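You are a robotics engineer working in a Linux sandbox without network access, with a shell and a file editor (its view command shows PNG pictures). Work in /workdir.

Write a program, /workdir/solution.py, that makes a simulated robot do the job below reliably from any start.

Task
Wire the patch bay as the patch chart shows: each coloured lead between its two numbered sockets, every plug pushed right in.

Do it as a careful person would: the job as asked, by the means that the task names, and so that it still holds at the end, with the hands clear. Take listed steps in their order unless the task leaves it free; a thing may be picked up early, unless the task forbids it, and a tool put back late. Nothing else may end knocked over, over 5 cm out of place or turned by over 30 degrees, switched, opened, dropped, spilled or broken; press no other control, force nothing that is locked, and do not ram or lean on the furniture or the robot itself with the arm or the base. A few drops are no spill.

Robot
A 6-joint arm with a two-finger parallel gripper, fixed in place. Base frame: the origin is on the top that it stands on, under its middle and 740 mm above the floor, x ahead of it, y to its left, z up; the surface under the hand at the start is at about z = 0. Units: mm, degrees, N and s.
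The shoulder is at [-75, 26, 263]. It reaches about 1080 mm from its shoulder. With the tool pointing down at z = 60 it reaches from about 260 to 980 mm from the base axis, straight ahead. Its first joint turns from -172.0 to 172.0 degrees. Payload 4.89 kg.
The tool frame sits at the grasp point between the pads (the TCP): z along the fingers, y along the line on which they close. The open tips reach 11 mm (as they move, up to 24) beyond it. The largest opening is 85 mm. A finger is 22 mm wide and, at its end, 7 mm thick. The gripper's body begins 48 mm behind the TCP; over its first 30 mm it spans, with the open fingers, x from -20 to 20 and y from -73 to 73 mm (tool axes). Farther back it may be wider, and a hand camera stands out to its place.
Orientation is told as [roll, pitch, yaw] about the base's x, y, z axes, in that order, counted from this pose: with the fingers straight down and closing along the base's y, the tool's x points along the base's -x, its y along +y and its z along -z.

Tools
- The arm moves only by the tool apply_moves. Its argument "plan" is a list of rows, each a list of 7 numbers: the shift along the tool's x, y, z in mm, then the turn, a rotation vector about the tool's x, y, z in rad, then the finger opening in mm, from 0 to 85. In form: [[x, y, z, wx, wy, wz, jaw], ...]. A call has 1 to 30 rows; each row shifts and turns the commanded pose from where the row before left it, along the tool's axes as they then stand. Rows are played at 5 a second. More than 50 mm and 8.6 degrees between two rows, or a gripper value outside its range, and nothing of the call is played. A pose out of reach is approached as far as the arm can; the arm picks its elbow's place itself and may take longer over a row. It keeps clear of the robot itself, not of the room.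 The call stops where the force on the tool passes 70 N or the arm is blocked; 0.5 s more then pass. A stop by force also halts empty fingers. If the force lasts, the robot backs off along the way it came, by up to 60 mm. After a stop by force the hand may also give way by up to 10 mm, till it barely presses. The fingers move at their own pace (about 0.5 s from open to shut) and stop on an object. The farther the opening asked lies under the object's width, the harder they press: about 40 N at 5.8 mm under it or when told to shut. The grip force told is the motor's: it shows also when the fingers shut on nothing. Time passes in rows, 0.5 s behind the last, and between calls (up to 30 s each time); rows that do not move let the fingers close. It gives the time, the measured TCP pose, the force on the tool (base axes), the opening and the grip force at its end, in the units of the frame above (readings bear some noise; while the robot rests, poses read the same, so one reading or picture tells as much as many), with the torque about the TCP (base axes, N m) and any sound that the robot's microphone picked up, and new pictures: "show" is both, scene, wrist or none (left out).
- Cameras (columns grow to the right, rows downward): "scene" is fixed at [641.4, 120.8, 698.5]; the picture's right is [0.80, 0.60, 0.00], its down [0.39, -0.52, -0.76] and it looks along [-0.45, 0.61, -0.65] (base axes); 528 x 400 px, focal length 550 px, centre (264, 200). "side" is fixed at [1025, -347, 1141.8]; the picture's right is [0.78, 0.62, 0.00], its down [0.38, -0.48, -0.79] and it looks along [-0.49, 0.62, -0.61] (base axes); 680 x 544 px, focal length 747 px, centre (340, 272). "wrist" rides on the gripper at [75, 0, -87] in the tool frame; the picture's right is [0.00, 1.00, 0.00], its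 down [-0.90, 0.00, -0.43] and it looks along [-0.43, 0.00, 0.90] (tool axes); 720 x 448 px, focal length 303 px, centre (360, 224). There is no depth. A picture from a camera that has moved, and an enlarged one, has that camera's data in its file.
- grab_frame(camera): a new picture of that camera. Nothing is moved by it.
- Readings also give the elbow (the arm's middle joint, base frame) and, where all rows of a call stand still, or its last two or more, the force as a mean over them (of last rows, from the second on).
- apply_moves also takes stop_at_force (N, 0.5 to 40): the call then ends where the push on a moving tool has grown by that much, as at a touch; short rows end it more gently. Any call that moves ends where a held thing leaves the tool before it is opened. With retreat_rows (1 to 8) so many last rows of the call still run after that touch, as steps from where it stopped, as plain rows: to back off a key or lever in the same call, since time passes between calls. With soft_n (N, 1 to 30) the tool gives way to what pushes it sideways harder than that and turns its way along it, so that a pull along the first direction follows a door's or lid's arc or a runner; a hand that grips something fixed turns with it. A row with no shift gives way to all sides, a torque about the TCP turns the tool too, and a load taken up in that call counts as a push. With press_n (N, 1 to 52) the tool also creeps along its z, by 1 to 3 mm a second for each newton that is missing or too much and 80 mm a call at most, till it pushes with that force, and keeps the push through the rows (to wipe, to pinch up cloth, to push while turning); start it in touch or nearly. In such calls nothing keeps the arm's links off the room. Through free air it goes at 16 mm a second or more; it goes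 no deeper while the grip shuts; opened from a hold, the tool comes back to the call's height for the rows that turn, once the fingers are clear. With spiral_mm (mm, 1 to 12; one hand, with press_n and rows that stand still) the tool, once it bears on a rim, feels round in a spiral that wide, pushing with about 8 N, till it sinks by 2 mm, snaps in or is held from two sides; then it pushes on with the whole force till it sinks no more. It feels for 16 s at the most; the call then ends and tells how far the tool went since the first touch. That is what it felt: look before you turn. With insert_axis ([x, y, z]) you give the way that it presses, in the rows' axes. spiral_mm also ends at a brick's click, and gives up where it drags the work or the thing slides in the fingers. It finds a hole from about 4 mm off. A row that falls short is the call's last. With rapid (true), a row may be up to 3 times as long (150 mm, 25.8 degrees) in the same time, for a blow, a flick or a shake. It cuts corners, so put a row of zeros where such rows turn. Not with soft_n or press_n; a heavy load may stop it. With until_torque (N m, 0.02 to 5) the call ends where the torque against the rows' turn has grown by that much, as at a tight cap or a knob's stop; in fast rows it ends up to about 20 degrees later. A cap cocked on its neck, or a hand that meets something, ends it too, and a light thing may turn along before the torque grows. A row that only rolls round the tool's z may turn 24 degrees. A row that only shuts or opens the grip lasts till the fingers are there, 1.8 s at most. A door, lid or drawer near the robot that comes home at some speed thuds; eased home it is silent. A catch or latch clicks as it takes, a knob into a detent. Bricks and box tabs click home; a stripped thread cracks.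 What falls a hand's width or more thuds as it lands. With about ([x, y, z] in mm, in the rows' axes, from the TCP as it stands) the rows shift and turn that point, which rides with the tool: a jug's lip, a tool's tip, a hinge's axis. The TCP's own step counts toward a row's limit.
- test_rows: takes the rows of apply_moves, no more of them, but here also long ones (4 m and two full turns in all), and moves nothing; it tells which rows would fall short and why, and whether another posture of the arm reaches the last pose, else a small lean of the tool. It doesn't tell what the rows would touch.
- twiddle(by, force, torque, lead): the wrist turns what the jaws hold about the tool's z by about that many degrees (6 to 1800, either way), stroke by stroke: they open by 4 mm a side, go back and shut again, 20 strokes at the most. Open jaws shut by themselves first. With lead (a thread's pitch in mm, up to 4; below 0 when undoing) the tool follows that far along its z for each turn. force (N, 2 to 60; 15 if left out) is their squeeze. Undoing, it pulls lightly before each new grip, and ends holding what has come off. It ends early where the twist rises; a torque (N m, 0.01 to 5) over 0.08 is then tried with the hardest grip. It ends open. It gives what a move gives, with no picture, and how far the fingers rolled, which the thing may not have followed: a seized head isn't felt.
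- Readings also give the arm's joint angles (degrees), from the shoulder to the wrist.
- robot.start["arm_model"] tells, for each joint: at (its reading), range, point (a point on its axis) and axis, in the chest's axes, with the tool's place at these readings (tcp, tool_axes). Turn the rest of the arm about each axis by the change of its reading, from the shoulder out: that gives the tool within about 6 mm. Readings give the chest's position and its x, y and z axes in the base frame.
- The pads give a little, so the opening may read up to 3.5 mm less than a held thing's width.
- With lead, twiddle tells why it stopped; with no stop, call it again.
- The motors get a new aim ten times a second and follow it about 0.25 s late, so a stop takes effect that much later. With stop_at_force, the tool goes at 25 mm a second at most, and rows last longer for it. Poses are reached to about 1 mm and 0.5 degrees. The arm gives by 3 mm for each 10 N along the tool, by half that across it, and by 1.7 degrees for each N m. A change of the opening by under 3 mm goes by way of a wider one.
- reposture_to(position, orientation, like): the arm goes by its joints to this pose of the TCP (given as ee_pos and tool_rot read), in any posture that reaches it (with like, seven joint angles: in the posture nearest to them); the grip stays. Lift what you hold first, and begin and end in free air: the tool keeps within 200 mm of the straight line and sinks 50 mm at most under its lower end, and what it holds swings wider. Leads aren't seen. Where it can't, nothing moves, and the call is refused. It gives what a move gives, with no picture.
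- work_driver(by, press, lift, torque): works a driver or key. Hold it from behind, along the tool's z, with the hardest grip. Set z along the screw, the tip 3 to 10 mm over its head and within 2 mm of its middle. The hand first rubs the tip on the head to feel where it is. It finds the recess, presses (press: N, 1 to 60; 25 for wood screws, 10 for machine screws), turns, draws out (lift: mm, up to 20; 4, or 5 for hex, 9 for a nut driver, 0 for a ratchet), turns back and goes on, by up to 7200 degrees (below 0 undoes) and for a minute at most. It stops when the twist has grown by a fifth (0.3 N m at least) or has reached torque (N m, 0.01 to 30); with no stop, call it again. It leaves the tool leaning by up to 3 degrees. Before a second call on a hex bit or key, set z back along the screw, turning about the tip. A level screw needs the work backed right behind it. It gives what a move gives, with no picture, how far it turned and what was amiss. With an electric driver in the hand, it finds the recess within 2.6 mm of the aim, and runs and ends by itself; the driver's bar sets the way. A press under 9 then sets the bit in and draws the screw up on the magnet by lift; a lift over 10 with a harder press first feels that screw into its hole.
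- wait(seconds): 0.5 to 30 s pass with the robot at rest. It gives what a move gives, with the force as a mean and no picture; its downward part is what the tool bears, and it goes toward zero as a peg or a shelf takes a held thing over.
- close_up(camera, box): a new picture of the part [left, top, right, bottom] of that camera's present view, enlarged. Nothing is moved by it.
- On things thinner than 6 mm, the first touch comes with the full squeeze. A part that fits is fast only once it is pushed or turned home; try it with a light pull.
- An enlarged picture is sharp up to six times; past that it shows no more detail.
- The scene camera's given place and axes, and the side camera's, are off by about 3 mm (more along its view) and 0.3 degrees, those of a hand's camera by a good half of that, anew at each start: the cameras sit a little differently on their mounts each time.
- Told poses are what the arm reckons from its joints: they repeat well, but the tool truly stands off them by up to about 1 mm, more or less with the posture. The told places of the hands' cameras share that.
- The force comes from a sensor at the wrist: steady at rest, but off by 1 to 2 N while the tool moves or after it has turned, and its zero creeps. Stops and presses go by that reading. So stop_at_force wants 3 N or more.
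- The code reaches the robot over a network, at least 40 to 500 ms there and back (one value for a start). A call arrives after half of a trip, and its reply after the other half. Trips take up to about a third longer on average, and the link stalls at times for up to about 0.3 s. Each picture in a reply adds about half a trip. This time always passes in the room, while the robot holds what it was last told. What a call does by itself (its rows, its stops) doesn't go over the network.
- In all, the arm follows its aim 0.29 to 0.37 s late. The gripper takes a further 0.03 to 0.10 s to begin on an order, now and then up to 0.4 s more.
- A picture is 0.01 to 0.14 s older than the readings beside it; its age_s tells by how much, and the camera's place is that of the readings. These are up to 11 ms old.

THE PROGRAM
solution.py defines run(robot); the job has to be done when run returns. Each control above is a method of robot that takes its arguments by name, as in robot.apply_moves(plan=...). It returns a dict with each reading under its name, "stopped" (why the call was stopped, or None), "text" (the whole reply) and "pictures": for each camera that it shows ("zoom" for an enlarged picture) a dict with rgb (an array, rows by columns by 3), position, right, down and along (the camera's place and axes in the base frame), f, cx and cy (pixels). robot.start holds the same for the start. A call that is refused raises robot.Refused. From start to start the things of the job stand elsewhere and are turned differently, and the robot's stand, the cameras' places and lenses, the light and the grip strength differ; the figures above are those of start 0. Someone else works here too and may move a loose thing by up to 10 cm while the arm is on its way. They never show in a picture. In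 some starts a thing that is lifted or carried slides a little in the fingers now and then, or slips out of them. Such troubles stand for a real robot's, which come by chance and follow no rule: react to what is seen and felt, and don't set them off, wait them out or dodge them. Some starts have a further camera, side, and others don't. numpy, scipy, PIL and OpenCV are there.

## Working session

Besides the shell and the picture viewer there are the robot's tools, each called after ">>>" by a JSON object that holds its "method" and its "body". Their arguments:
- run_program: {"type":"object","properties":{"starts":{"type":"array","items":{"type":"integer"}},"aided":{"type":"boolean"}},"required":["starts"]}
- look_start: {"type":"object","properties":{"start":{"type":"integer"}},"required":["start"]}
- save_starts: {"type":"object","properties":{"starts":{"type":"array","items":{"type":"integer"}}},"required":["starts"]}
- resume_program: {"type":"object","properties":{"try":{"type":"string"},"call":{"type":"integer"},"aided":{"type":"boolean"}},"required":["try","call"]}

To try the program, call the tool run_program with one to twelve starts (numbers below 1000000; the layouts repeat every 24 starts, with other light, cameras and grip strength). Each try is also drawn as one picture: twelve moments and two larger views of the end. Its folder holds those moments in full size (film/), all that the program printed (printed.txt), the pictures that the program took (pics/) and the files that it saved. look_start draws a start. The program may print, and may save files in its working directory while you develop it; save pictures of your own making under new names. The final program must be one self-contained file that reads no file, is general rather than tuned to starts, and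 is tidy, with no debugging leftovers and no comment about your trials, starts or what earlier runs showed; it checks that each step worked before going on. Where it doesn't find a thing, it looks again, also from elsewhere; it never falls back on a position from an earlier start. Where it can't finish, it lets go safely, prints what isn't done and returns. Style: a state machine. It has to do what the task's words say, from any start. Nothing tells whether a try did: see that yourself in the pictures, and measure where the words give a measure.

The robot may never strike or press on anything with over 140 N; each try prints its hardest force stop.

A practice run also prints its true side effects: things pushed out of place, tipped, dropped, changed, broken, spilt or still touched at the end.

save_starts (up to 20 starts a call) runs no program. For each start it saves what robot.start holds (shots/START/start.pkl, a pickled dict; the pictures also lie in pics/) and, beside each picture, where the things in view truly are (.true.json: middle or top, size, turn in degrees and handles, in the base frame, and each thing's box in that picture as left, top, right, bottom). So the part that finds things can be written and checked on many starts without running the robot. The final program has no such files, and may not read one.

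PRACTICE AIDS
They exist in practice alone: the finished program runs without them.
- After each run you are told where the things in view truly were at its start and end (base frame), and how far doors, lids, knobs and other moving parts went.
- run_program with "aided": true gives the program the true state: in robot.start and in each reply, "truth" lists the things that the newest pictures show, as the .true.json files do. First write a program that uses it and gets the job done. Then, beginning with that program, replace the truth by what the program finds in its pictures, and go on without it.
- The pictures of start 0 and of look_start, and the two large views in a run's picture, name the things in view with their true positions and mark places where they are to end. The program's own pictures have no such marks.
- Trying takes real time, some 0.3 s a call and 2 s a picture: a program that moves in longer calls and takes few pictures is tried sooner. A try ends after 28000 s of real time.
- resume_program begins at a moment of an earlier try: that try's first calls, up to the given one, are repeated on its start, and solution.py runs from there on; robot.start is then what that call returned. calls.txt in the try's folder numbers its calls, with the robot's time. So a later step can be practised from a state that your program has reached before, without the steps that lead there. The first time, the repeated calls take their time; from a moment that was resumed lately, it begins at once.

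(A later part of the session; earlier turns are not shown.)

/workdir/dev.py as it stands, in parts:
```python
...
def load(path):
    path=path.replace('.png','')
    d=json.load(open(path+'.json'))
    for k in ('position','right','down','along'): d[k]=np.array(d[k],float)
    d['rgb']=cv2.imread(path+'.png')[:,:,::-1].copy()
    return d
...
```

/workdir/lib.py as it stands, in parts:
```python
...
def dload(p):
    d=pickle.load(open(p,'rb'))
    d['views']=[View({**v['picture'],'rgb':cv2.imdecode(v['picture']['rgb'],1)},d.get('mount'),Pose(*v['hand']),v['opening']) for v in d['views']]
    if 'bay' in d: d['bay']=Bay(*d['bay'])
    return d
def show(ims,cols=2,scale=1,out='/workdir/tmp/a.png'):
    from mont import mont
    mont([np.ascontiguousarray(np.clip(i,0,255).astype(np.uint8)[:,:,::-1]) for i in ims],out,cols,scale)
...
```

```bash
cd /workdir && cat parts/10_head.py parts/15_arm.py parts/20_view.py
```

```text
"""Wire a patch bay as its chart shows.

The program is a state machine (class Job). It finds the bay, calibrates the hand camera
on it, reads the chart, and then moves one plug at a time: survey, look closely, grip,
carry, gauge, insert. What to do next is always decided from a fresh survey.
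Units are mm, degrees and N, in the base frame unless a name says otherwise.
"""
import itertools
from dataclasses import dataclass
from functools import cached_property, lru_cache

import cv2
import numpy as np
from scipy.optimize import least_squares
from scipy.spatial import cKDTree
from scipy.spatial.transform import Rotation

COLOURS = ("red", "orange", "yellow", "green", "blue", "white")
HUES = {"red": (-25, 10), "orange": (12, 34), "yellow": (36, 66), "green": (85, 165), "blue": (195, 250)}

# The bay, in its own frame: s along the sockets, d out of the face, z up from the table.
SOCKETS, PITCH, SOCKET_Z = 14, 28.0, 30.0
RING_RADIUS, HOLE_RADIUS = 8.5, 3.75
BAY_HALF_LENGTH, BAY_DEPTH, BAY_TOP = 216.0, 100.0, 62.0
LABEL_HALF_WIDTH, LABEL_BACK, LABEL_FRONT = 13.0, -37.8, -3.8

# A plug, along its axis from the front of its body; the pin is on the positive side.
PIN_LENGTH, PIN_RADIUS = 30.0, 3.2
BODY_LENGTH, BODY_RADIUS = 30.0, 7.0
BOOT_END, CABLE_RADIUS = -40.0, 2.0

UP = np.array([0.0, 0.0, 1.0])


class GiveUp(Exception):
    """The job cannot go on; the message says why."""


# ---------------------------------------------------------------- geometry

def unit(v):
    return v / np.maximum(np.linalg.norm(v, axis=-1, keepdims=True), 1e-9)


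def wrap(angle):
    return (angle + 180.0) % 360.0 - 180.0


def direction(heading, pitch=0.0):
    h, p = np.radians(heading), np.radians(pitch)
    return np.array([np.cos(h) * np.cos(p), np.sin(h) * np.cos(p), np.sin(p)])


def heading_of(v):
    return float(np.degrees(np.arctan2(v[1], v[0])))


def tool_axes(heading, pitch=0.0, roll=0.0):
    """Tool axes (columns) with the fingers down and the tool's -x along direction(heading, pitch)."""
    turn = Rotation.from_euler("xyz", [roll, -pitch, heading], degrees=True)
    return turn.as_matrix() @ np.diag([-1.0, 1.0, -1.0])


def lattice(*axes):
    return np.stack(np.meshgrid(*axes, indexing="ij"), -1)


def peak_offset(before, at, after):
    """Place of a parabola's peak through three samples, from the middle one."""
    return np.clip((before - after) / np.minimum(2 * (before - 2 * at + after), -1e-9), -0.5, 0.5)


# ---------------------------------------------------------------- the arm

@dataclass
class Pose:
    position: np.ndarray
    heading: float
    pitch: float = 0.0
    roll: float = 0.0

    @cached_property
    def axes(self):
        return tool_axes(self.heading, self.pitch, self.roll)

    def moved(self, shift):
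        return Pose(self.position + shift, self.heading, self.pitch, self.roll)

    def at_height(self, z):
        return self.moved(UP * (z - self.position[2]))

    def world(self, points):
        return self.position + points @ self.axes.T

    def local(self, points):
        return (points - self.position) @ self.axes


def tip_depth(opening):
    """How far the fingertips reach beyond the TCP."""
    return float(np.sqrt(57.15 ** 2 - (opening / 2 - 5) ** 2) - 33.15)


def hand_blocks(opening):
    """The gripper as convex blocks of eight corners each, in the tool frame."""
    tip, pad = tip_depth(opening), opening / 2
    # Each block runs between two sections: (z, half width in x, inner y, outer y).
    sections = [((tip, 11, pad, pad + 7.5), (tip - 38, 11, pad, pad + 7.5)),
                ((tip - 6.5, 8, pad, pad + 12.5), (tip - 39, 8, pad, pad + 14)),
                ((tip - 39, 13.5, pad, pad + 15), (tip - 46, 13.5, pad, pad + 31)),
                ((tip - 42, 20, pad, pad + 14), (-82, 20, 5, 22)),
                ((tip - 46, 13.5, pad, pad + 31), (-86, 13.5, 5, 73)),
                ((-48, 20, 0, 38), (-78, 20, 0, 38)),
                ((-78, 38, 0, 42), (-200, 42, 0, 42))]
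    return [np.array([[[(x, side * y, z) for y in (inner, outer)] for x in (-half, half)]
                      for z, half, inner, outer in block], float)
            for block in sections for side in (-1, 1)]


class Arm:
    """Moves to absolute poses, keeping track of the pose that the robot was last told."""

    def __init__(self, robot):
        self.robot = robot
        self.note(robot.start)
        self.aim = self.pose
        self.jaw = min(85.0, self.width)
        model = robot.start["arm_model"]
        self.column = np.add(model["point"][0], robot.start["chest position"]) * [1, 1, 0]
        self.side_offset = float(np.subtract(model["tcp"], model["point"][0]) @ model["axis"][1])

    def note(self, reply):
        roll, pitch, yaw = reply["tool_rot"]
        self.pose = Pose(np.array(reply["ee_pos"], float), yaw, -pitch, roll)
        self.force = np.array(reply.get("mean force", reply["contact_force"]), float)
        self.width = float(reply["width"])
        self.wrist = float(reply["joint angles"][-1])
        self.stopped = reply["stopped"]
        self.heard = str(reply.get("heard", ""))

    def outward(self, position):
        """Level vector from the first joint's axis to a position."""
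        return (position - self.column) * [1, 1, 0]

    def wrist_angle(self, pose):
        """The last joint's angle at a pose with the fingers about straight down."""
        def swing(position):
            out = self.outward(position)
            return heading_of(out) - np.degrees(np.arcsin(np.clip(self.side_offset / np.linalg.norm(out), -1, 1)))

        return wrap(self.wrist + swing(pose.position) - swing(self.pose.position) - pose.heading + self.pose.heading)

    def rows(self, poses, step, turn_step):
        """Rows through the poses, each turn going the way round that the last joint allows."""
        rows, last = [], self.aim
        for goal in poses:
            start = last
            short_way = wrap(goal.heading - start.heading)
            wrist_way = self.wrist_angle(start) - self.wrist_angle(goal)
            turn = np.array([short_way + 360 * round((wrist_way - short_way) / 360),
                             goal.pitch - start.pitch, goal.roll - start.roll])
            shift = goal.position - start.position
            count = int(max(np.linalg.norm(shift) / step, abs(turn).sum() / turn_step)) + 1
            for part in np.arange(1, count + 1) / count:
                here = Pose(start.position + part * shift, *(np.array([start.heading, start.pitch, start.roll]) + part * turn))
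                spin = Rotation.from_matrix(last.axes.T @ here.axes).as_rotvec()
                rows.append([float(v) for v in (*last.local(here.position), *spin, self.jaw)])
                last = here
        return rows

    def can_reach(self, *poses):
        reply = self.robot.test_rows(plan=self.rows(poses, 400.0, 90.0))
        return "would fall short" not in reply

    def within_reach(self, pose):
        """The pose, drawn toward the middle of the arm's range as far as it needs."""
        out = self.outward(pose.position)
        inward = unit(out) * np.sign(550 - np.linalg.norm(out))
        for _ in range(12):
            if self.can_reach(pose.moved(-12 * inward)):
                break
            pose = pose.moved(20 * inward)
        return pose

    def move(self, *poses, step=45.0, jaw=None, rest=0, touch=None):
        """Go through the poses, then stand for rest rows. Returns False if something stopped it."""
        if jaw is not None:
            self.jaw = float(jaw)
        rows = self.rows(poses, step, 8.3) + [[0.0] * 6 + [self.jaw]] * rest
        options = {} if touch is None else {"stop_at_force": touch}
        for chunk in np.array_split(np.array(rows), (len(rows) + 29) // 30):
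            self.note(self.robot.apply_moves(plan=chunk.tolist(), **options))
            if self.stopped:
                self.aim = self.pose
                return False
        self.aim = poses[-1] if poses else self.aim
        return True

    def travel(self, *poses, **options):
        """A move that ends in free air, where the measured pose shows what the robot was told."""
        arrived = self.move(*poses, **options)
        self.aim = self.pose
        return arrived

    def grip(self, opening):
        self.move(jaw=opening, rest=1)


# ---------------------------------------------------------------- pictures

def ramp(x, low, high):
    return np.clip((x - low) / (high - low), 0.0, 1.0)


def colour_shares(rgb):
    """How well each white-balanced pixel matches each chromatic lead colour, from 0 to 1."""
    hue, saturation, value = cv2.split(cv2.cvtColor(rgb.astype(np.float32), cv2.COLOR_RGB2HSV))
    hue = np.where(hue > 300, hue - 360, hue)
    vivid = ramp(saturation, 0.25, 0.55) * ramp(saturation * value, 8, 22)
    return {name: vivid * ramp(hue, low - 3, low + 1) * ramp(-hue, -high - 3, -high + 1)
            for name, (low, high) in HUES.items()}


class View:
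    """A picture with its camera. mount corrects the camera: shift (3), turn (3), focal length in %."""

    def __init__(self, picture, mount=None, hand=None, opening=85.0):
        self.picture, self.hand, self.opening = picture, hand, opening
        self.height, self.width = picture["rgb"].shape[:2]
        self.centre = np.array([picture["cx"], picture["cy"]], float)
        self.remount(np.zeros(7) if mount is None else mount)

    def remount(self, mount):
        told = np.array([self.picture[k] for k in ("right", "down", "along")], float).T
        self.position = np.asarray(self.picture["position"], float) + told @ mount[:3]
        self.axes = told @ Rotation.from_rotvec(mount[3:6], degrees=True).as_matrix()
        self.focal = self.picture["f"] * (1 + mount[6] / 100)

    def project(self, points):
        local = (points - self.position) @ self.axes
        return self.centre + self.focal * local[..., :2] / np.maximum(local[..., 2:], 1e-3)

    def rays(self, pixels):
        local = (np.asarray(pixels, float) - self.centre) / self.focal
        return unit(np.concatenate([local, np.ones_like(local[..., :1])], -1) @ self.axes.T)

    def on_level(self, pixels, z):
        rays = self.rays(pixels)
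        return self.position + rays * (z - self.position[2]) / np.minimum(rays[..., 2:], -1e-3)

    def sample(self, layer, pixels, outside=0.0):
        """Values of a picture-sized layer at pixel places of any shape."""
        flat = np.clip(pixels.reshape(-1, 2) - 0.5, -9, 9999).astype(np.float32)
        padded = np.concatenate([flat, np.zeros((-len(flat) % 1024 or 1024, 2), np.float32)])
        values = cv2.remap(layer, padded.reshape(-1, 1024, 2), None, cv2.INTER_LINEAR,
                           borderMode=cv2.BORDER_CONSTANT, borderValue=(outside,) * 4)
        return values.reshape(len(padded), -1)[:len(flat)].reshape(pixels.shape[:-1] + layer.shape[2:])

    def at(self, layer, points, outside=0.0):
        return self.sample(layer, self.project(points), outside)

    @cached_property
    def rgb(self):
        return np.asarray(self.picture["rgb"], np.float32)

    @cached_property
    def grey(self):
        return self.rgb.mean(2)

    @cached_property
    def balanced(self):
        """The picture with its colour cast taken out, judged by the dull pixels."""
        dull = (np.ptp(self.rgb, axis=2) < 0.35 * self.rgb.max(2)) & (self.grey >= np.median(self.grey))
        cast = np.median(self.rgb[dull] / (self.grey[dull, None] + 1e-3), axis=0) if dull.any() else 1.0
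        return cv2.GaussianBlur(self.rgb, (0, 0), 0.6) / np.float32(cast)

    @cached_property
    def clear(self):
        """1 where the gripper does not hide the scene."""
        blocks = hand_blocks(self.opening)[:-2] if self.hand else []
        hidden = self.silhouette(*(self.hand.world(block) for block in blocks))
        return cv2.erode((~hidden).astype(np.float32), np.ones((5, 5), np.uint8))

    def silhouette(self, *solids):
        """Mask of the pixels covered by convex solids, each given by its corners."""
        mask = np.zeros((self.height, self.width), np.uint8)
        for corners in solids:
            pixels = np.clip(self.project(corners.reshape(-1, 3)), -3e4, 3e4)
            cv2.fillConvexPoly(mask, cv2.convexHull(pixels.astype(np.int32)), 1)
        return mask > 0


def edge_lines(view, points, outward, reach):
    """Short lines of pixels across an outline; returns them with their directions and px per mm."""
    pixels = view.project(points)
    across = view.project(points + outward) - pixels
    steps = np.linspace(-reach, reach, 41)
    return pixels[:, None] + across[:, None] * steps[:, None], unit(across), np.linalg.norm(across, axis=1)


def strongest_edges(lines, strength):
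    """The pixel where each line's edge strength peaks, and that strength."""
    rows = np.arange(len(lines))
    best = strength[:, 1:-1].argmax(1) + 1
    fraction = peak_offset(*(strength[rows, best + k] for k in (-1, 0, 1)))
    return lines[rows, best] + (lines[:, 1] - lines[:, 0]) * fraction[:, None], strength[rows, best]


def slope_along(samples):
    return np.gradient(cv2.GaussianBlur(samples, (7, 1), 1.2), axis=1)
```

```bash
cd /workdir && cat parts/30_bay.py parts/40_chart.py parts/50_plugs.py
```

```text
# ---------------------------------------------------------------- the bay

def socket_s(number):
    return (number - (SOCKETS + 1) / 2) * PITCH


class Bay:
    """The bay's place: the middle of its face on the table, and the heading of a plug going in."""

    def __init__(self, x, y, heading):
        self.origin = np.array([x, y, 0.0])
        self.heading = float(heading)
        self.inward = direction(heading)
        self.axes = np.array([direction(heading - 90), -self.inward, UP]).T

    def world(self, sdz):
        return self.origin + np.asarray(sdz, float) @ self.axes.T

    def local(self, points):
        return (points - self.origin) @ self.axes

    def clearance(self, points):
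        """Distance of points from the bay's box; 0 inside it."""
        middle = np.array([0, -BAY_DEPTH / 2, BAY_TOP / 2])
        half = np.array([BAY_HALF_LENGTH, BAY_DEPTH / 2, BAY_TOP / 2])
        return np.linalg.norm(np.maximum(abs(self.local(points) - middle) - half, 0), axis=-1)


def match_label_strip(view, around, span, headings, cell):
    """Best place for a bright strip on the dark top of the bay: (score up to 1, Bay)."""
    brightness = np.log(cv2.GaussianBlur(view.grey, (0, 0), 0.7) + 8)
    margin = int(220 / cell)
    count = int(span / cell)
    steps = np.arange(-count - margin, count + margin + 1) * cell
    grid = lattice(steps, steps, [BAY_TOP])[:, :, 0]
    best = (-9.0, None)
    for heading in headings:
        frame = Bay(around[0], around[1], heading)
        plan = view.at(brightness, frame.world(grid), float(np.median(brightness)))
        wide, narrow, thin = (cv2.blur(plan, (int(d / cell) | 1, int(s / cell) | 1))
                              for s, d in ((52, 28), (12, 28), (52, 12)))

        def shifted(layer, s, d):
            i, j = margin + round(s / cell), margin + round(d / cell)
            return layer[i:i + 2 * count + 1, j:j + 2 * count + 1]

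        score = 0.0
        for s in np.arange(-3, 4) * 56:
            strip = shifted(wide, s, -20)
            behind = np.maximum(shifted(wide, s, -52), shifted(wide, s, -80))
            score = score + np.tanh(1.5 * (strip - behind)) + 0.3 * np.tanh(3 * (strip - shifted(thin, s, 4)))
        for side in (-1, 1):
            score = score + np.tanh(1.5 * (shifted(narrow, side * 188, -20) - shifted(narrow, side * 200, -20)))
        i, j = np.unravel_index(score.argmax(), score.shape)
        if score[i, j] / 11.1 > best[0]:
            place = frame.world([(i - count) * cell, (j - count) * cell, 0])
            best = (float(score[i, j] / 11.1), Bay(place[0], place[1], heading))
    return best


def search_bay(view, around, span, headings):
    _, rough = match_label_strip(view, around, span, headings, 4.0)
    return match_label_strip(view, rough.origin, 16, rough.heading + np.arange(-3, 3.1, 0.75), 2.0)


@lru_cache(None)
def bay_outline():
    """Bright-to-dark edges of the labels and socket rings: points, outward normals, socket (0: label)."""
    rows = []
    for number in range(1, SOCKETS + 1):
        s = socket_s(number)
        for side in (-1, 1):
            rows += [[s + side * 9, LABEL_BACK, BAY_TOP, 0, -1, 0, 0], [s + side * 10, LABEL_FRONT, BAY_TOP, 0, 1, 0, 0]]
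            rows += [[s + side * LABEL_HALF_WIDTH, d, BAY_TOP, side, 0, 0, 0] for d in (-25, -22)]
        for radius, sense, count in ((RING_RADIUS, 1, 20), (HOLE_RADIUS, -1, 8)):
            for a in np.arange(count) * 2 * np.pi / count:
                rows.append([s + radius * np.cos(a), 0, SOCKET_Z + radius * np.sin(a),
                             sense * np.cos(a), 0, sense * np.sin(a), number])
    rows = np.array(rows, float)
    return rows[:, :3], rows[:, 3:6], rows[:, 6].astype(int)


def bay_edges(view, bay, reach, chosen):
    """The chosen outline points that the view shows: points in the bay's frame, pixels, normals."""
    points, outward, socket = (part[chosen] for part in bay_outline())
    world, outward = bay.world(points), outward @ bay.axes.T
    lines, _, _ = edge_lines(view, world, outward, reach)
    grey = view.sample(view.grey, lines, np.nan)
    inside = np.isfinite(grey).all(1) & (view.at(view.clear, world) > 0.99)
    grey = np.nan_to_num(grey)
    pixels, _ = strongest_edges(lines, -slope_along(grey))
    fall = (np.maximum.accumulate(grey, 1) + 6) / (grey + 6)
    facing = np.where(socket[:, None] > 0, -bay.inward, UP)
    seen = inside & (fall.max(1) > 1.3) & ((unit(view.position - world) * facing).sum(1) > 0.4)
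    tangent = unit(view.project(world + np.cross(facing, outward)) - view.project(world))
    return points[seen], pixels[seen], (tangent[:, ::-1] * [1, -1])[seen]


def fit_bay(views, bay, mount=None):
    """Refine the bay's place on its edges, and the camera's mount too if one is given.

    Returns the bay, the mount, and the best share of label edges that one view confirms.
    """
    is_label = bay_outline()[2] == 0
    spread = np.array([1.5, 1.5, 1.5, 0.2, 0.2, 0.2, 0.3])
    x = np.r_[bay.origin[:2], bay.heading, [] if mount is None else mount]

    def misses(view, place, edges):
        points, pixels, normals = edges
        return ((view.project(place.world(points)) - pixels) * normals).sum(1)

    def residuals(x, found, start):
        if mount is not None:
            for view in views:
                view.remount(x[3:])
        prior = [] if mount is None else 0.7 * x[3:] / spread
        return np.concatenate([misses(v, Bay(*x[:3]), e) for v, e in zip(views, found)]
                              + [prior, 0.01 * (x[:3] - start[:3])])

    for reach, chosen in ((5.0, is_label), (3.5, slice(None)), (2.5, slice(None)), (2.5, slice(None))):
        found = [bay_edges(view, Bay(*x[:3]), reach, chosen) for view in views]
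        x = least_squares(residuals, x, args=(found, x), loss="soft_l1", f_scale=0.4).x
        residuals(x, found, x)
    bay = Bay(*x[:3])
    confirmed = max((abs(misses(v, bay, bay_edges(v, bay, 4.0, is_label))) < 1.2).sum() for v in views)
    return bay, (None if mount is None else x[3:]), confirmed / is_label.sum()


# ---------------------------------------------------------------- the chart

def band_corners(hull):
    """The four corners of a convex outline, or None if it is no quadrilateral."""
    points = hull[:, 0].astype(float)
    sides = list(zip(points, np.roll(points, -1, 0)))
    rough = cv2.approxPolyDP(hull, 0.012 * cv2.arcLength(hull, True), True)[:, 0].astype(float)
    return rough if len(rough) == 4 else None


def dark_bands(view):
    """Long dark quadrilaterals in a picture, straightened: the left end left, the upper edge up."""
    grey = cv2.GaussianBlur(view.grey, (0, 0), 0.7)
    paper = cv2.morphologyEx(grey, cv2.MORPH_CLOSE, np.ones((91, 91), np.uint8))
    for darkness in (0.6, 0.5, 0.7):
        dark = ((grey < darkness * paper) & (view.clear > 0)).astype(np.uint8)
        for shares in colour_shares(view.balanced).values():
            dark[cv2.dilate(shares, np.ones((3, 3), np.uint8)) > 0.6] = 0
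        dark = cv2.morphologyEx(dark, cv2.MORPH_OPEN, np.ones((2, 2), np.uint8))
        for contour in cv2.findContours(dark, cv2.RETR_LIST, cv2.CHAIN_APPROX_SIMPLE)[0]:
            yield contour
# ---------------------------------------------------------------- plugs and cables

@dataclass
class Plug:
    colour: str
    front: np.ndarray  # middle of the body's front face
    heading: float
    pitch: float
    score: float = 0.0

    @cached_property
    def axis(self):
        return direction(self.heading, self.pitch)

    def point(self, t):
        return self.front + np.multiply.outer(t, self.axis)

    @property
    def middle(self):
        return self.point(-BODY_LENGTH / 2)

    def seen_from(self, view):
        """Rows: along the plug, across it in the picture, and toward the camera."""
        across = unit(np.cross(view.position - self.front, self.axis))
        return np.array([self.axis, across, np.cross(self.axis, across)])


def lead_layers(view, bay):
    """Per lead colour, how much each pixel looks like it; under "any", like any of them."""
    layers = colour_shares(view.balanced)
    vivid = np.max(list(layers.values()), axis=0)
    whole = view.silhouette(bay.world(lattice([-219, 219], [-103, 3], [0, 65])))
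    table = (vivid < 0.2) & (view.clear > 0) & ~whole
    brightness = view.balanced.min(2)
    level = np.percentile(brightness[table], 60) if table.any() else 128.0
    weight = cv2.blur(table.astype(np.float32), (81, 81))
    filler = (cv2.blur(brightness * table, (81, 81)) + 0.01 * level) / (weight + 0.01)
    filled = np.clip(np.where(table, brightness, filler), 0, 255).astype(np.uint8)
    window = int(min(60 * view.focal / view.position[2], 200)) | 1
    ground = np.maximum(cv2.medianBlur(filled, window), 0.6 * level)
    layers["white"] = ramp(brightness / ground, 1.1, 1.3) * (1 - vivid)
    trim = view.silhouette(bay.world(lattice([-219, 219], [-103, 1], [41, 65])),
                           bay.world(lattice([-220, -204], [-103, 3], [0, 65])),
                           bay.world(lattice([204, 220], [-103, 3], [0, 65])))
    layers = {name: (layer * view.clear * ~trim).astype(np.float32) for name, layer in layers.items()}
    layers["any"] = np.max(list(layers.values()), axis=0)
    layers["shown"] = (view.clear * ~trim).astype(np.float32)
    return layers


def plug_radius(t):
    return np.interp(t, [BOOT_END - 0.1, BOOT_END, -BODY_LENGTH - 0.1, -BODY_LENGTH, -BODY_LENGTH + 1.5, 0, 0.1],
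                     [CABLE_RADIUS, 2.8, 4.3, 5.6, BODY_RADIUS, BODY_RADIUS, PIN_RADIUS])


@lru_cache(None)
def plug_pattern():
    """Test points (along, across, weight): positive where a plug shows its colour, negative where not."""
    groups = [(lattice(np.arange(-27, -2, 4.0), [-5.3, -2, 2, 5.3]), 0.8),
              (lattice([-34, -37, -41, -45], [-0.8, 0.8]), 0.2),
              (lattice(np.arange(-27, -2, 6.0), [-9.2, 9.2]), -0.45),
              (lattice([6, 10], [-4, 0, 4]), -0.3),
              (lattice([-36, -40], [-6.5, 6.5]), -0.25)]
    return np.concatenate([np.c_[g.reshape(-1, 2), np.full(g.size // 2, 2 * w / g.size)] for g, w in groups])


def plug_outline(plug, view):
    """The coloured part's outline as the view sees it: points and normals in plug.seen_from(view) axes."""
    rows = [(t, side * plug_radius(t), 0, 0, side, 0) for side in (-1, 1) for t in (*np.arange(-27, 0, 2.0), -36, -38)]
    along, _, toward = plug.seen_from(view) @ (view.position - plug.front)
    for y in (-5.5, -4.5, -3.7, -1.5, 1.5, 3.7, 4.5, 5.5):
        if along < 0 or abs(y) > PIN_RADIUS:
            rows.append((0, y, -np.sign(along) * np.sqrt(BODY_RADIUS ** 2 - y * y), 1, 0, 0))
    slant = (along + BODY_LENGTH) / toward
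    for y in (-5.5, -5.0, -4.6, 4.6, 5.0, 5.5):
        rims = [(t, y, np.sign(slant) * np.sqrt(plug_radius(t) ** 2 - y * y)) for t in (-BODY_LENGTH, 1.5 - BODY_LENGTH)]
        rows.append((*min(rims, key=lambda rim: rim[0] - rim[2] * slant), -1, 0, 0))
    rows = np.array(rows, float)
    return rows[:, :3], rows[:, 3:]


class Scene:
    """What a few hand-camera views show of the leads."""

    def __init__(self, views, bay):
        self.views, self.bay = views, bay
        self.layers = [lead_layers(view, bay) for view in views]

    def pattern_score(self, colour, fronts, axes):
        """How well plugs with these fronts and axes match the views that show them, up to 1."""
        along, across, weight = plug_pattern().T
        total, counted = 0.0, 0.0
        for view, layers in zip(self.views, self.layers):
            sideways = unit(np.cross(view.position - fronts, axes))
            pixels = view.project(fronts[:, None] + along[:, None] * axes[:, None] + across[:, None] * sideways[:, None])
            own, anything = view.sample(layers[colour], pixels), view.sample(layers["any"], pixels)
            shown = ramp(view.sample(layers["shown"], pixels).mean(1), 0.75, 0.95)
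            total = total + shown * (np.where(weight > 0, 0.5 * (own + anything), own) @ weight)
            counted = counted + shown
        return total / np.maximum(counted, min(len(self.views), 1.15))

    def guess_plug(self, colour, view, pixel):
        """The best-matching level plug whose body covers a pixel."""
        best = None
        for z in (7.0, 11.0, 15.0, 19.0, 23.0, 27.0, 30.0, 34.0, 38.0, 43.0, 48.0, 69.0):
            heading, slide, aside = lattice(np.arange(0, 360, 10.0), np.arange(6, 25, 4.5), [-2.5, 0, 2.5]).reshape(-1, 3).T
            axes = direction(heading, 0 * heading).T
            fronts = view.on_level(pixel, z) + axes * slide[:, None] + np.cross(UP, axes) * aside[:, None]
            scores = self.pattern_score(colour, fronts, axes) - 0.0012 * (z - BODY_RADIUS)
            k = scores.argmax()
            if best is None or scores[k] > best.score:
                best = Plug(colour, fronts[k], heading[k], 0.0, scores[k])
        return best

    def refine(self, plug):
        """Fit a plug's outline to the edges of its colour in all views."""
        def plug_at(x):
            return Plug(plug.colour, x[:3] + direction(*x[3:]) * BODY_LENGTH / 2, *x[3:])

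        def residuals(x, found, start):
            trial = plug_at(x)
            misses = [((view.project(trial.front + points @ trial.seen_from(view)) - pixels) * normals).sum(1)
                      for view, points, pixels, normals in found]
            return np.concatenate(misses + [(x - start) * [0.05, 0.05, 0.15, 0.02, 0.0], [0.06 * x[4]]])

        x = start = np.r_[plug.middle, plug.heading, plug.pitch]
        for reach in (5.0, 3.5, 2.5):
            trial, found = plug_at(x), []
            for view, layers in zip(self.views, self.layers):
                points, outward = plug_outline(trial, view)
                basis = trial.seen_from(view)
                lines, normals, scale = edge_lines(view, trial.front + points @ basis, outward @ basis, reach)
                own, anything = view.sample(layers[plug.colour], lines), view.sample(layers["any"], lines)
                gap = round(min(20 / reach * max(1.0, 1.5 / np.median(scale)), 14))
                inner, outer = (np.clip(np.arange(41) + k, 0, 40) for k in (-gap, gap))
                fall = ramp(own[:, inner] - own[:, outer], 0.15, 0.6) * (1 - 0.6 * (anything - own)[:, outer])
                contrast = np.linalg.norm(slope_along(view.sample(view.rgb, lines)), axis=2)
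                pixels, _ = strongest_edges(lines, fall * contrast)
                seen = (fall.max(1) > 0.35) & (view.sample(layers["shown"], lines).min(1) > 0.5)
                found.append((view, points[seen], pixels[seen], (normals * fall.max(1)[:, None])[seen]))
            x = least_squares(residuals, x, args=(found, start), loss="cauchy", f_scale=reach / 4).x
        result = plug_at(x)
        result.score = float(self.pattern_score(plug.colour, result.front[None], result.axis[None])[0])
        return result

    def blobs(self, colour):
        """(view, pixel) of every patch of a colour that is thicker than a cable, thickest first."""
        found = []
        for view, layers in zip(self.views, self.layers):
            scale = view.focal / (view.position[2] - 10)
            size = max(1.0, scale / 0.8)
            small = cv2.resize(layers[colour], None, fx=1 / size, fy=1 / size, interpolation=cv2.INTER_AREA)
            near, far = (cv2.GaussianBlur(small, (0, 0), mm * scale / size) for mm in (5.0, 16.0))
            peaks = (near >= cv2.dilate(near, np.ones((9, 9), np.uint8))) & (near > 0.42) & (far < 0.45)
            found += [(near[v, u], view, (np.array([u, v]) + 0.5) * size) for v, u in np.argwhere(peaks)]
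        return [item[1:] for item in sorted(found, key=lambda item: -item[0])]

    def plugs(self, colour, near=None):
        """The plugs of a colour, two at most, best first; with near, only those around that point."""
        found, tried = [], []
        for view, pixel in self.blobs(colour):
            ray = view.rays(pixel)
            s, d, _ = self.bay.local(view.on_level(pixel, 15.0))
            if abs(s) > 520 or d > 400 or d < (-15 if abs(s) < BAY_HALF_LENGTH else -200):
                continue
            if near is not None and np.linalg.norm(np.cross(near - view.position, ray)) > 70:
                continue
            if any(np.linalg.norm(np.cross(point - view.position, ray)) < 7 for point in tried):
                continue
            plug = self.guess_plug(colour, view, pixel)
            if plug.score > 0.4:
                plug = self.refine(plug)
            if plug.score > 0.6 and plug.middle[2] > -3:
                tried += list(plug.point(np.arange(-30, 0, 5.0)))
                found.append(plug)
        kept = []
        for plug in sorted(found, key=lambda p: -p.score):
            if all(np.linalg.norm(other.point(np.arange(-25, 0, 5.0)) - plug.middle, axis=1).min() > 9 for other in kept):
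                kept.append(plug)
        return kept[:2]
```

```bash
cd /workdir && cat lib.py devhook.py t.py mont.py; tail -90 solution.py
```

```text
import glob,pickle,time,sys
for _f in sorted(glob.glob('/workdir/parts/*.py')): exec(compile(open(_f).read(),_f,'exec'))
np.set_printoptions(precision=2,suppress=True,linewidth=200)
def dload(p):
    d=pickle.load(open(p,'rb'))
    d['views']=[View({**v['picture'],'rgb':cv2.imdecode(v['picture']['rgb'],1)},d.get('mount'),Pose(*v['hand']),v['opening']) for v in d['views']]
    if 'bay' in d: d['bay']=Bay(*d['bay'])
    return d
def show(ims,cols=2,scale=1,out='/workdir/tmp/a.png'):
    from mont import mont
    mont([np.ascontiguousarray(np.clip(i,0,255).astype(np.uint8)[:,:,::-1]) for i in ims],out,cols,scale)
def draw_plugs(v,plugs,im=None,k=1):
    im=np.ascontiguousarray(v.rgb.astype(np.uint8)) if im is None else im
    if k>1: im=cv2.resize(im,None,fx=k,fy=k,interpolation=cv2.INTER_CUBIC)
    for p in plugs:
        pts,_=plug_outline(p,v)
        for u in v.project(np.r_[p.front+pts@p.seen_from(v),p.point(np.array([10,20,30.]))]):
            cv2.circle(im,(int(u[0]*k),int(u[1]*k)),int(k>1),(255,0,255),-1)
    return im
def cmp_truth(p,truth):
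    T=[t for t in truth or [] if t['name']==p.colour+' patch plug']
    if not T: return None
    c=p.point(-5.);t=min(T,key=lambda t:np.linalg.norm(c-t['centre']))
    return np.r_[c-t['centre'],(p.heading-t['yaw'])%180-90,p.pitch,t.get('tilt',0)-90]


# ---- dev hooks
import pickle as _pk, time as _time
_N=[0]; _TRUTH=[None]
def dlog(*a):
    with open('log.txt','a') as f: print(*a,file=f)
def dsave(tag,views,**kw):
    _N[0]+=1
    vs=[dict(picture={**v.picture,'rgb':cv2.imencode('.png',np.ascontiguousarray(v.picture['rgb']))[1]},hand=(v.hand.position,v.hand.heading,v.hand.pitch,v.hand.roll),opening=v.opening) for v in views]
    _pk.dump(dict(views=vs,truth=_TRUTH[0],**kw),open('d%03d_%s.pkl'%(_N[0],tag),'wb'))
    return _N[0]
from lib import *
ims=[]
for r in sorted(glob.glob('runs/008*')):
  for n in('d003_survey','d004_close'):
    d=dload(f'{r}/{n}.pkl');b=d['bay'];t=time.time();S=Scene(d['views'],b)
    P=[p for c in COLOURS for p in S.plugs(c)]
    E=np.array([e for e in (cmp_truth(p,d['truth']) for p in P) if e is not None])
    print(r,n,len(P),'%.1fs'%(time.time()-t),' '.join('%s%.2f'%(p.colour[0],p.score) for p in P));print('  ',np.median(E,0),abs(E).max(0))
    if r[-2:] in('15','10'):
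        v=d['views'][1];im=draw_plugs(v,P);ims.append(im);L=S.layers[1]
        ims.append(sum(L[c][...,None]*np.array(k) for c,k in zip(COLOURS,[(255,0,0),(255,128,0),(255,255,0),(0,255,0),(0,80,255),(255,255,255)])))
show(ims[2:])
import sys,cv2,numpy as np
def mont(files,out,cols=2,scale=1):
    ims=[cv2.imread(f) if isinstance(f,str) else f for f in files]
    ims=[cv2.resize(i,None,fx=scale,fy=scale,interpolation=cv2.INTER_CUBIC if scale>1 else cv2.INTER_AREA) for i in ims]
    h=max(i.shape[0] for i in ims);w=max(i.shape[1] for i in ims)
    rows=(len(ims)+cols-1)//cols
    M=np.zeros((rows*h,cols*w,3),np.uint8)
    for k,i in enumerate(ims):
        M[k//cols*h:k//cols*h+i.shape[0],k%cols*w:k%cols*w+i.shape[1]]=i
    cv2.imwrite(out,M)
if __name__=='__main__':
    mont(sys.argv[4:],sys.argv[1],int(sys.argv[2]),float(sys.argv[3]))


def fit_bay(views, bay, mount=None):
    """Refine the bay's place on its edges, and the camera's mount too if one is given.

    Returns the bay, the mount, and the best share of label edges that one view confirms.
    """
    is_label = bay_outline()[2] == 0
    spread = np.array([1.5, 1.5, 1.5, 0.2, 0.2, 0.2, 0.3])
    x = np.r_[bay.origin[:2], bay.heading, [] if mount is None else mount]

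    def misses(view, place, edges):
        points, pixels, normals = edges
        return ((view.project(place.world(points)) - pixels) * normals).sum(1)

    def residuals(x, found, start):
        if mount is not None:
            for view in views:
                view.remount(x[3:])
        prior = [] if mount is None else 0.7 * x[3:] / spread
        return np.concatenate([misses(v, Bay(*x[:3]), e) for v, e in zip(views, found)]
                              + [prior, 0.01 * (x[:3] - start[:3])])

    for reach, chosen in ((5.0, is_label), (3.5, slice(None)), (2.5, slice(None)), (2.5, slice(None))):
        found = [bay_edges(view, Bay(*x[:3]), reach, chosen) for view in views]
        x = least_squares(residuals, x, args=(found, x), loss="soft_l1", f_scale=0.4).x
        residuals(x, found, x)
    bay = Bay(*x[:3])
    confirmed = max((abs(misses(v, bay, bay_edges(v, bay, 4.0, is_label))) < 1.2).sum() for v in views)
    return bay, (None if mount is None else x[3:]), confirmed / is_label.sum()




# ---- dev hooks
import pickle as _pk, time as _time
_N=[0]; _TRUTH=[None]
def dlog(*a):
    with open('log.txt','a') as f: print(*a,file=f)
def dsave(tag,views,**kw):
    _N[0]+=1
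    vs=[dict(picture={**v.picture,'rgb':cv2.imencode('.png',np.ascontiguousarray(v.picture['rgb']))[1]},hand=(v.hand.position,v.hand.heading,v.hand.pitch,v.hand.roll),opening=v.opening) for v in views]
    _pk.dump(dict(views=vs,truth=_TRUTH[0],**kw),open('d%03d_%s.pkl'%(_N[0],tag),'wb'))
    return _N[0]
def run(robot):
    t0=_time.time()
    arm=Arm(robot); mount=np.zeros(7)
    def shot(box=None):
        r=robot.grab_frame(camera='wrist') if box is None else robot.close_up(camera='wrist',box=box)
        _TRUTH[0]=r.get('truth')
        return View(next(iter(r['pictures'].values())),mount,arm.pose,arm.width)
    def look(pose):
        arm.travel(arm.within_reach(pose),rest=1); return shot()
    v=View(robot.start['pictures']['scene'])
    s,bay=search_bay(v,v.on_level(v.centre,BAY_TOP),500,np.arange(0,360,4.))
    if bay.local(v.position)[1]<0: bay=Bay(*bay.world([0,-41,0])[:2],bay.heading+180)
    arm.travel(arm.pose.at_height(360))
    top=look(Pose(bay.world([0,60,340]),bay.heading))
    s2,bay=search_bay(top,bay.origin,150,np.r_[np.arange(-20,21,4.),np.arange(160,201,4.)]+bay.heading)
    bay,_,c=fit_bay([top],bay)
    dlog(s,s2,c,bay.origin,bay.heading)
    chart=look(Pose(bay.world([0,150,240]),bay.heading,55))
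    vs=[top]+[look(Pose(bay.world(p),bay.heading+h,t)) for p,h,t in [([0,120,130],0,40),([110,70,110],20,10),([0,45,100],0,0),([-110,70,110],-20,10)]]
    bay,mount,c=fit_bay(vs,bay,mount)
    dlog(c,bay.origin,bay.heading,mount.round(2))
    kw=dict(bay=(*bay.origin[:2],bay.heading),mount=mount)
    dsave('cal',vs,**kw);dsave('chart',[chart],**kw)
    vs=[look(Pose(bay.world(p),bay.heading,-5)) for p in ([-200,140,250],[0,100,250],[180,140,250])]
    dsave('survey',vs,**kw)
    T=[t for t in _TRUTH[0] if t['name']=='white patch plug']
    for t in T[:1]:
        h=bay.heading+(t['yaw']+90-bay.heading+90)%180-90
        c=np.array(t['centre'])-direction(h)*13
        g=Pose(c,h).at_height(100)
        arm.jaw=26
        vs=[look(g.moved(g.axes@np.array(o,float))) for o in ([-45,60,0],[-45,-60,0],[-8,0,0])]
        dsave('close',vs,**kw)
        arm.travel(g.at_height(60),g.at_height(24.5),step=20,rest=1); arm.grip(0)
        vs=[shot([264,228,456,348])]
        arm.travel(g.at_height(100),Pose(bay.world([socket_s(7),56,100]),bay.heading),Pose(bay.world([socket_s(7),56,61]),bay.heading),step=25,rest=1)
        vs+=[shot([264,228,456,348]),shot([240,225,480,385])]
        arm.move(arm.aim.moved(bay.inward*14),step=1,touch=4)
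        dlog('touch',bay.local(arm.pose.position),arm.stopped,arm.force)
        vs+=[shot([240,225,480,385])]
        dsave('held',vs,**kw)
    v=View(robot.start['pictures']['scene'])
    arm.travel(arm.pose.moved(-bay.inward*30));arm.travel(arm.pose.at_height(35));arm.grip(24)
    p=bay.world([0,100,130]); arm.travel(arm.pose.at_height(130),Pose(p,heading_of(p-v.position),-20))
    u=v.project(p+UP*20);robot.close_up(camera='scene',box=[int(u[0]-66),int(u[1]-50),int(u[0]+66),int(u[1]+50)])
    dlog(arm.pose, 'real',t0,_time.time()-t0)
```

```bash
cd /workdir && cat > t2.py <<'E'
from lib import *
ims=[]
for r in sorted(glob.glob('runs/008*')):
    d=dload(f'{r}/d002_chart.pkl'); ims.append(d['views'][0].rgb)
show(ims)
E
python3 t2.py; ls shots/0 shots/0/pics; python3 -c "
import json;d=json.load(open('shots/0/pics/000_scene.true.json'));
for t in (d if isinstance(d,list) else d.get('things',d)): print(t)" | cut -c1-600 | head -20
```

```text
shots/0:
pics
start.pkl

shots/0/pics:
000_scene.json
000_scene.png
000_scene.true.json
000_side.json
000_side.png
000_side.true.json
000_wrist.json
000_wrist.png
000_wrist.true.json
{'name': 'green patch lead', 'centre': [158.0, 341.0, 3.0], 'corners': [[217.0, 321.0, 2.0], [108.0, 399.0, 7.0], [85.0, 364.0, 7.0], [201.0, 296.0, 2.0]], 'top_z': 7.0, 'box': [65, 314, 108, 398]}
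{'name': 'green patch plug', 'centre': [55.0, 383.0, 7.0], 'size': [14.0, 14.0, 70.0], 'yaw': 57.0, 'tilt': 90, 'foot_top_z': [0.0, 14.0], 'box': [59, 288, 71, 323]}
{'name': 'green patch plug', 'centre': [78.0, 419.0, 7.0], 'size': [14.0, 14.0, 70.0], 'yaw': 57.0, 'tilt': 90, 'foot_top_z': [0.0, 14.0], 'box': [86, 281, 98, 316]}
{'name': 'red patch lead', 'centre': [294.0, 481.0, 3.0], 'corners': [[356.0, 482.0, 2.0], [227.0, 518.0, 7.0], [218.0, 477.0, 7.0], [350.0, 454.0, 2.0]], 'top_z': 7.0, 'box': [179, 301, 253, 373]}
{'name': 'red patch plug', 'centre': [183.0, 484.0, 7.0], 'size': [14.0, 14.0, 70.0], 'yaw': 77.0, 'tilt': 90, 'foot_top_z': [0.0, 14.0], 'box': [154, 288, 181, 317]}
{'name': 'red patch plug', 'centre': [192.0, 525.0, 7.0], 'size': [14.0, 14.0, 70.0], 'yaw': 77.0, 'tilt': 90, 'foot_top_z': [0.0, 14.0], 'box': [175, 275, 203, 304]}
{'name': 'white patch lead', 'centre': [255.0, 626.0, 3.0], 'corners': [[317.0, 620.0, 2.0], [313.0, 649.0, 2.0], [180.0, 636.0, 7.0], [186.0, 595.0, 7.0]], 'top_z': 7.0, 'box': [213, 246, 293, 291]}
{'name': 'white patch plug', 'centre': [150.0, 590.0, 7.0], 'size': [14.0, 14.0, 70.0], 'yaw': 98.0, 'tilt': 90, 'foot_top_z': [0.0, 14.0], 'box': [179, 247, 214, 264]}
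{'name': 'white patch plug', 'centre': [144.0, 631.0, 7.0], 'size': [14.0, 14.0, 70.0], 'yaw': 98.0, 'tilt': 90, 'foot_top_z': [0.0, 14.0], 'box': [192, 232, 227, 249]}
{'name': 'yellow patch lead', 'centre': [277.0, 701.0, 3.0], 'corners': [[338.0, 688.0, 2.0], [337.0, 717.0, 2.0], [203.0, 721.0, 7.0], [204.0, 679.0, 7.0]], 'top_z': 7.0, 'box': [251, 225, 326, 272]}
{'name': 'yellow patch plug', 'centre': [168.0, 678.0, 7.0], 'size': [14.0, 14.0, 70.0], 'yaw': 91.0, 'tilt': 90, 'foot_top_z': [0.0, 14.0], 'box': [220, 222, 253, 241]}
{'name': 'yellow patch plug', 'centre': [167.0, 720.0, 7.0], 'size': [14.0, 14.0, 70.0], 'yaw': 91.0, 'tilt': 90, 'foot_top_z': [0.0, 14.0], 'box': [234, 210, 265, 228]}
{'name': 'orange patch lead', 'centre': [264.0, 762.0, 3.0], 'corners': [[326.0, 765.0, 2.0], [196.0, 796.0, 7.0], [188.0, 755.0, 7.0], [321.0, 737.0, 2.0]], 'top_z': 7.0, 'box': [268, 203, 334, 251]}
{'name': 'orange patch plug', 'centre': [153.0, 761.0, 7.0], 'size': [14.0, 14.0, 70.0], 'yaw': 80.0, 'tilt': 90, 'foot_top_z': [0.0, 14.0], 'box': [243, 195, 270, 215]}
{'name': 'orange patch plug', 'centre': [160.0, 803.0, 7.0], 'size': [14.0, 14.0, 70.0], 'yaw': 80.0, 'tilt': 90, 'foot_top_z': [0.0, 14.0], 'box': [259, 186, 286, 205]}
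{'name': 'blue patch lead', 'centre': [250.0, 893.0, 3.0], 'corners': [[312.0, 886.0, 2.0], [189.0, 937.0, 7.0], [174.0, 898.0, 7.0], [302.0, 859.0, 2.0]], 'top_z': 7.0, 'box': [303, 167, 360, 211]}
```

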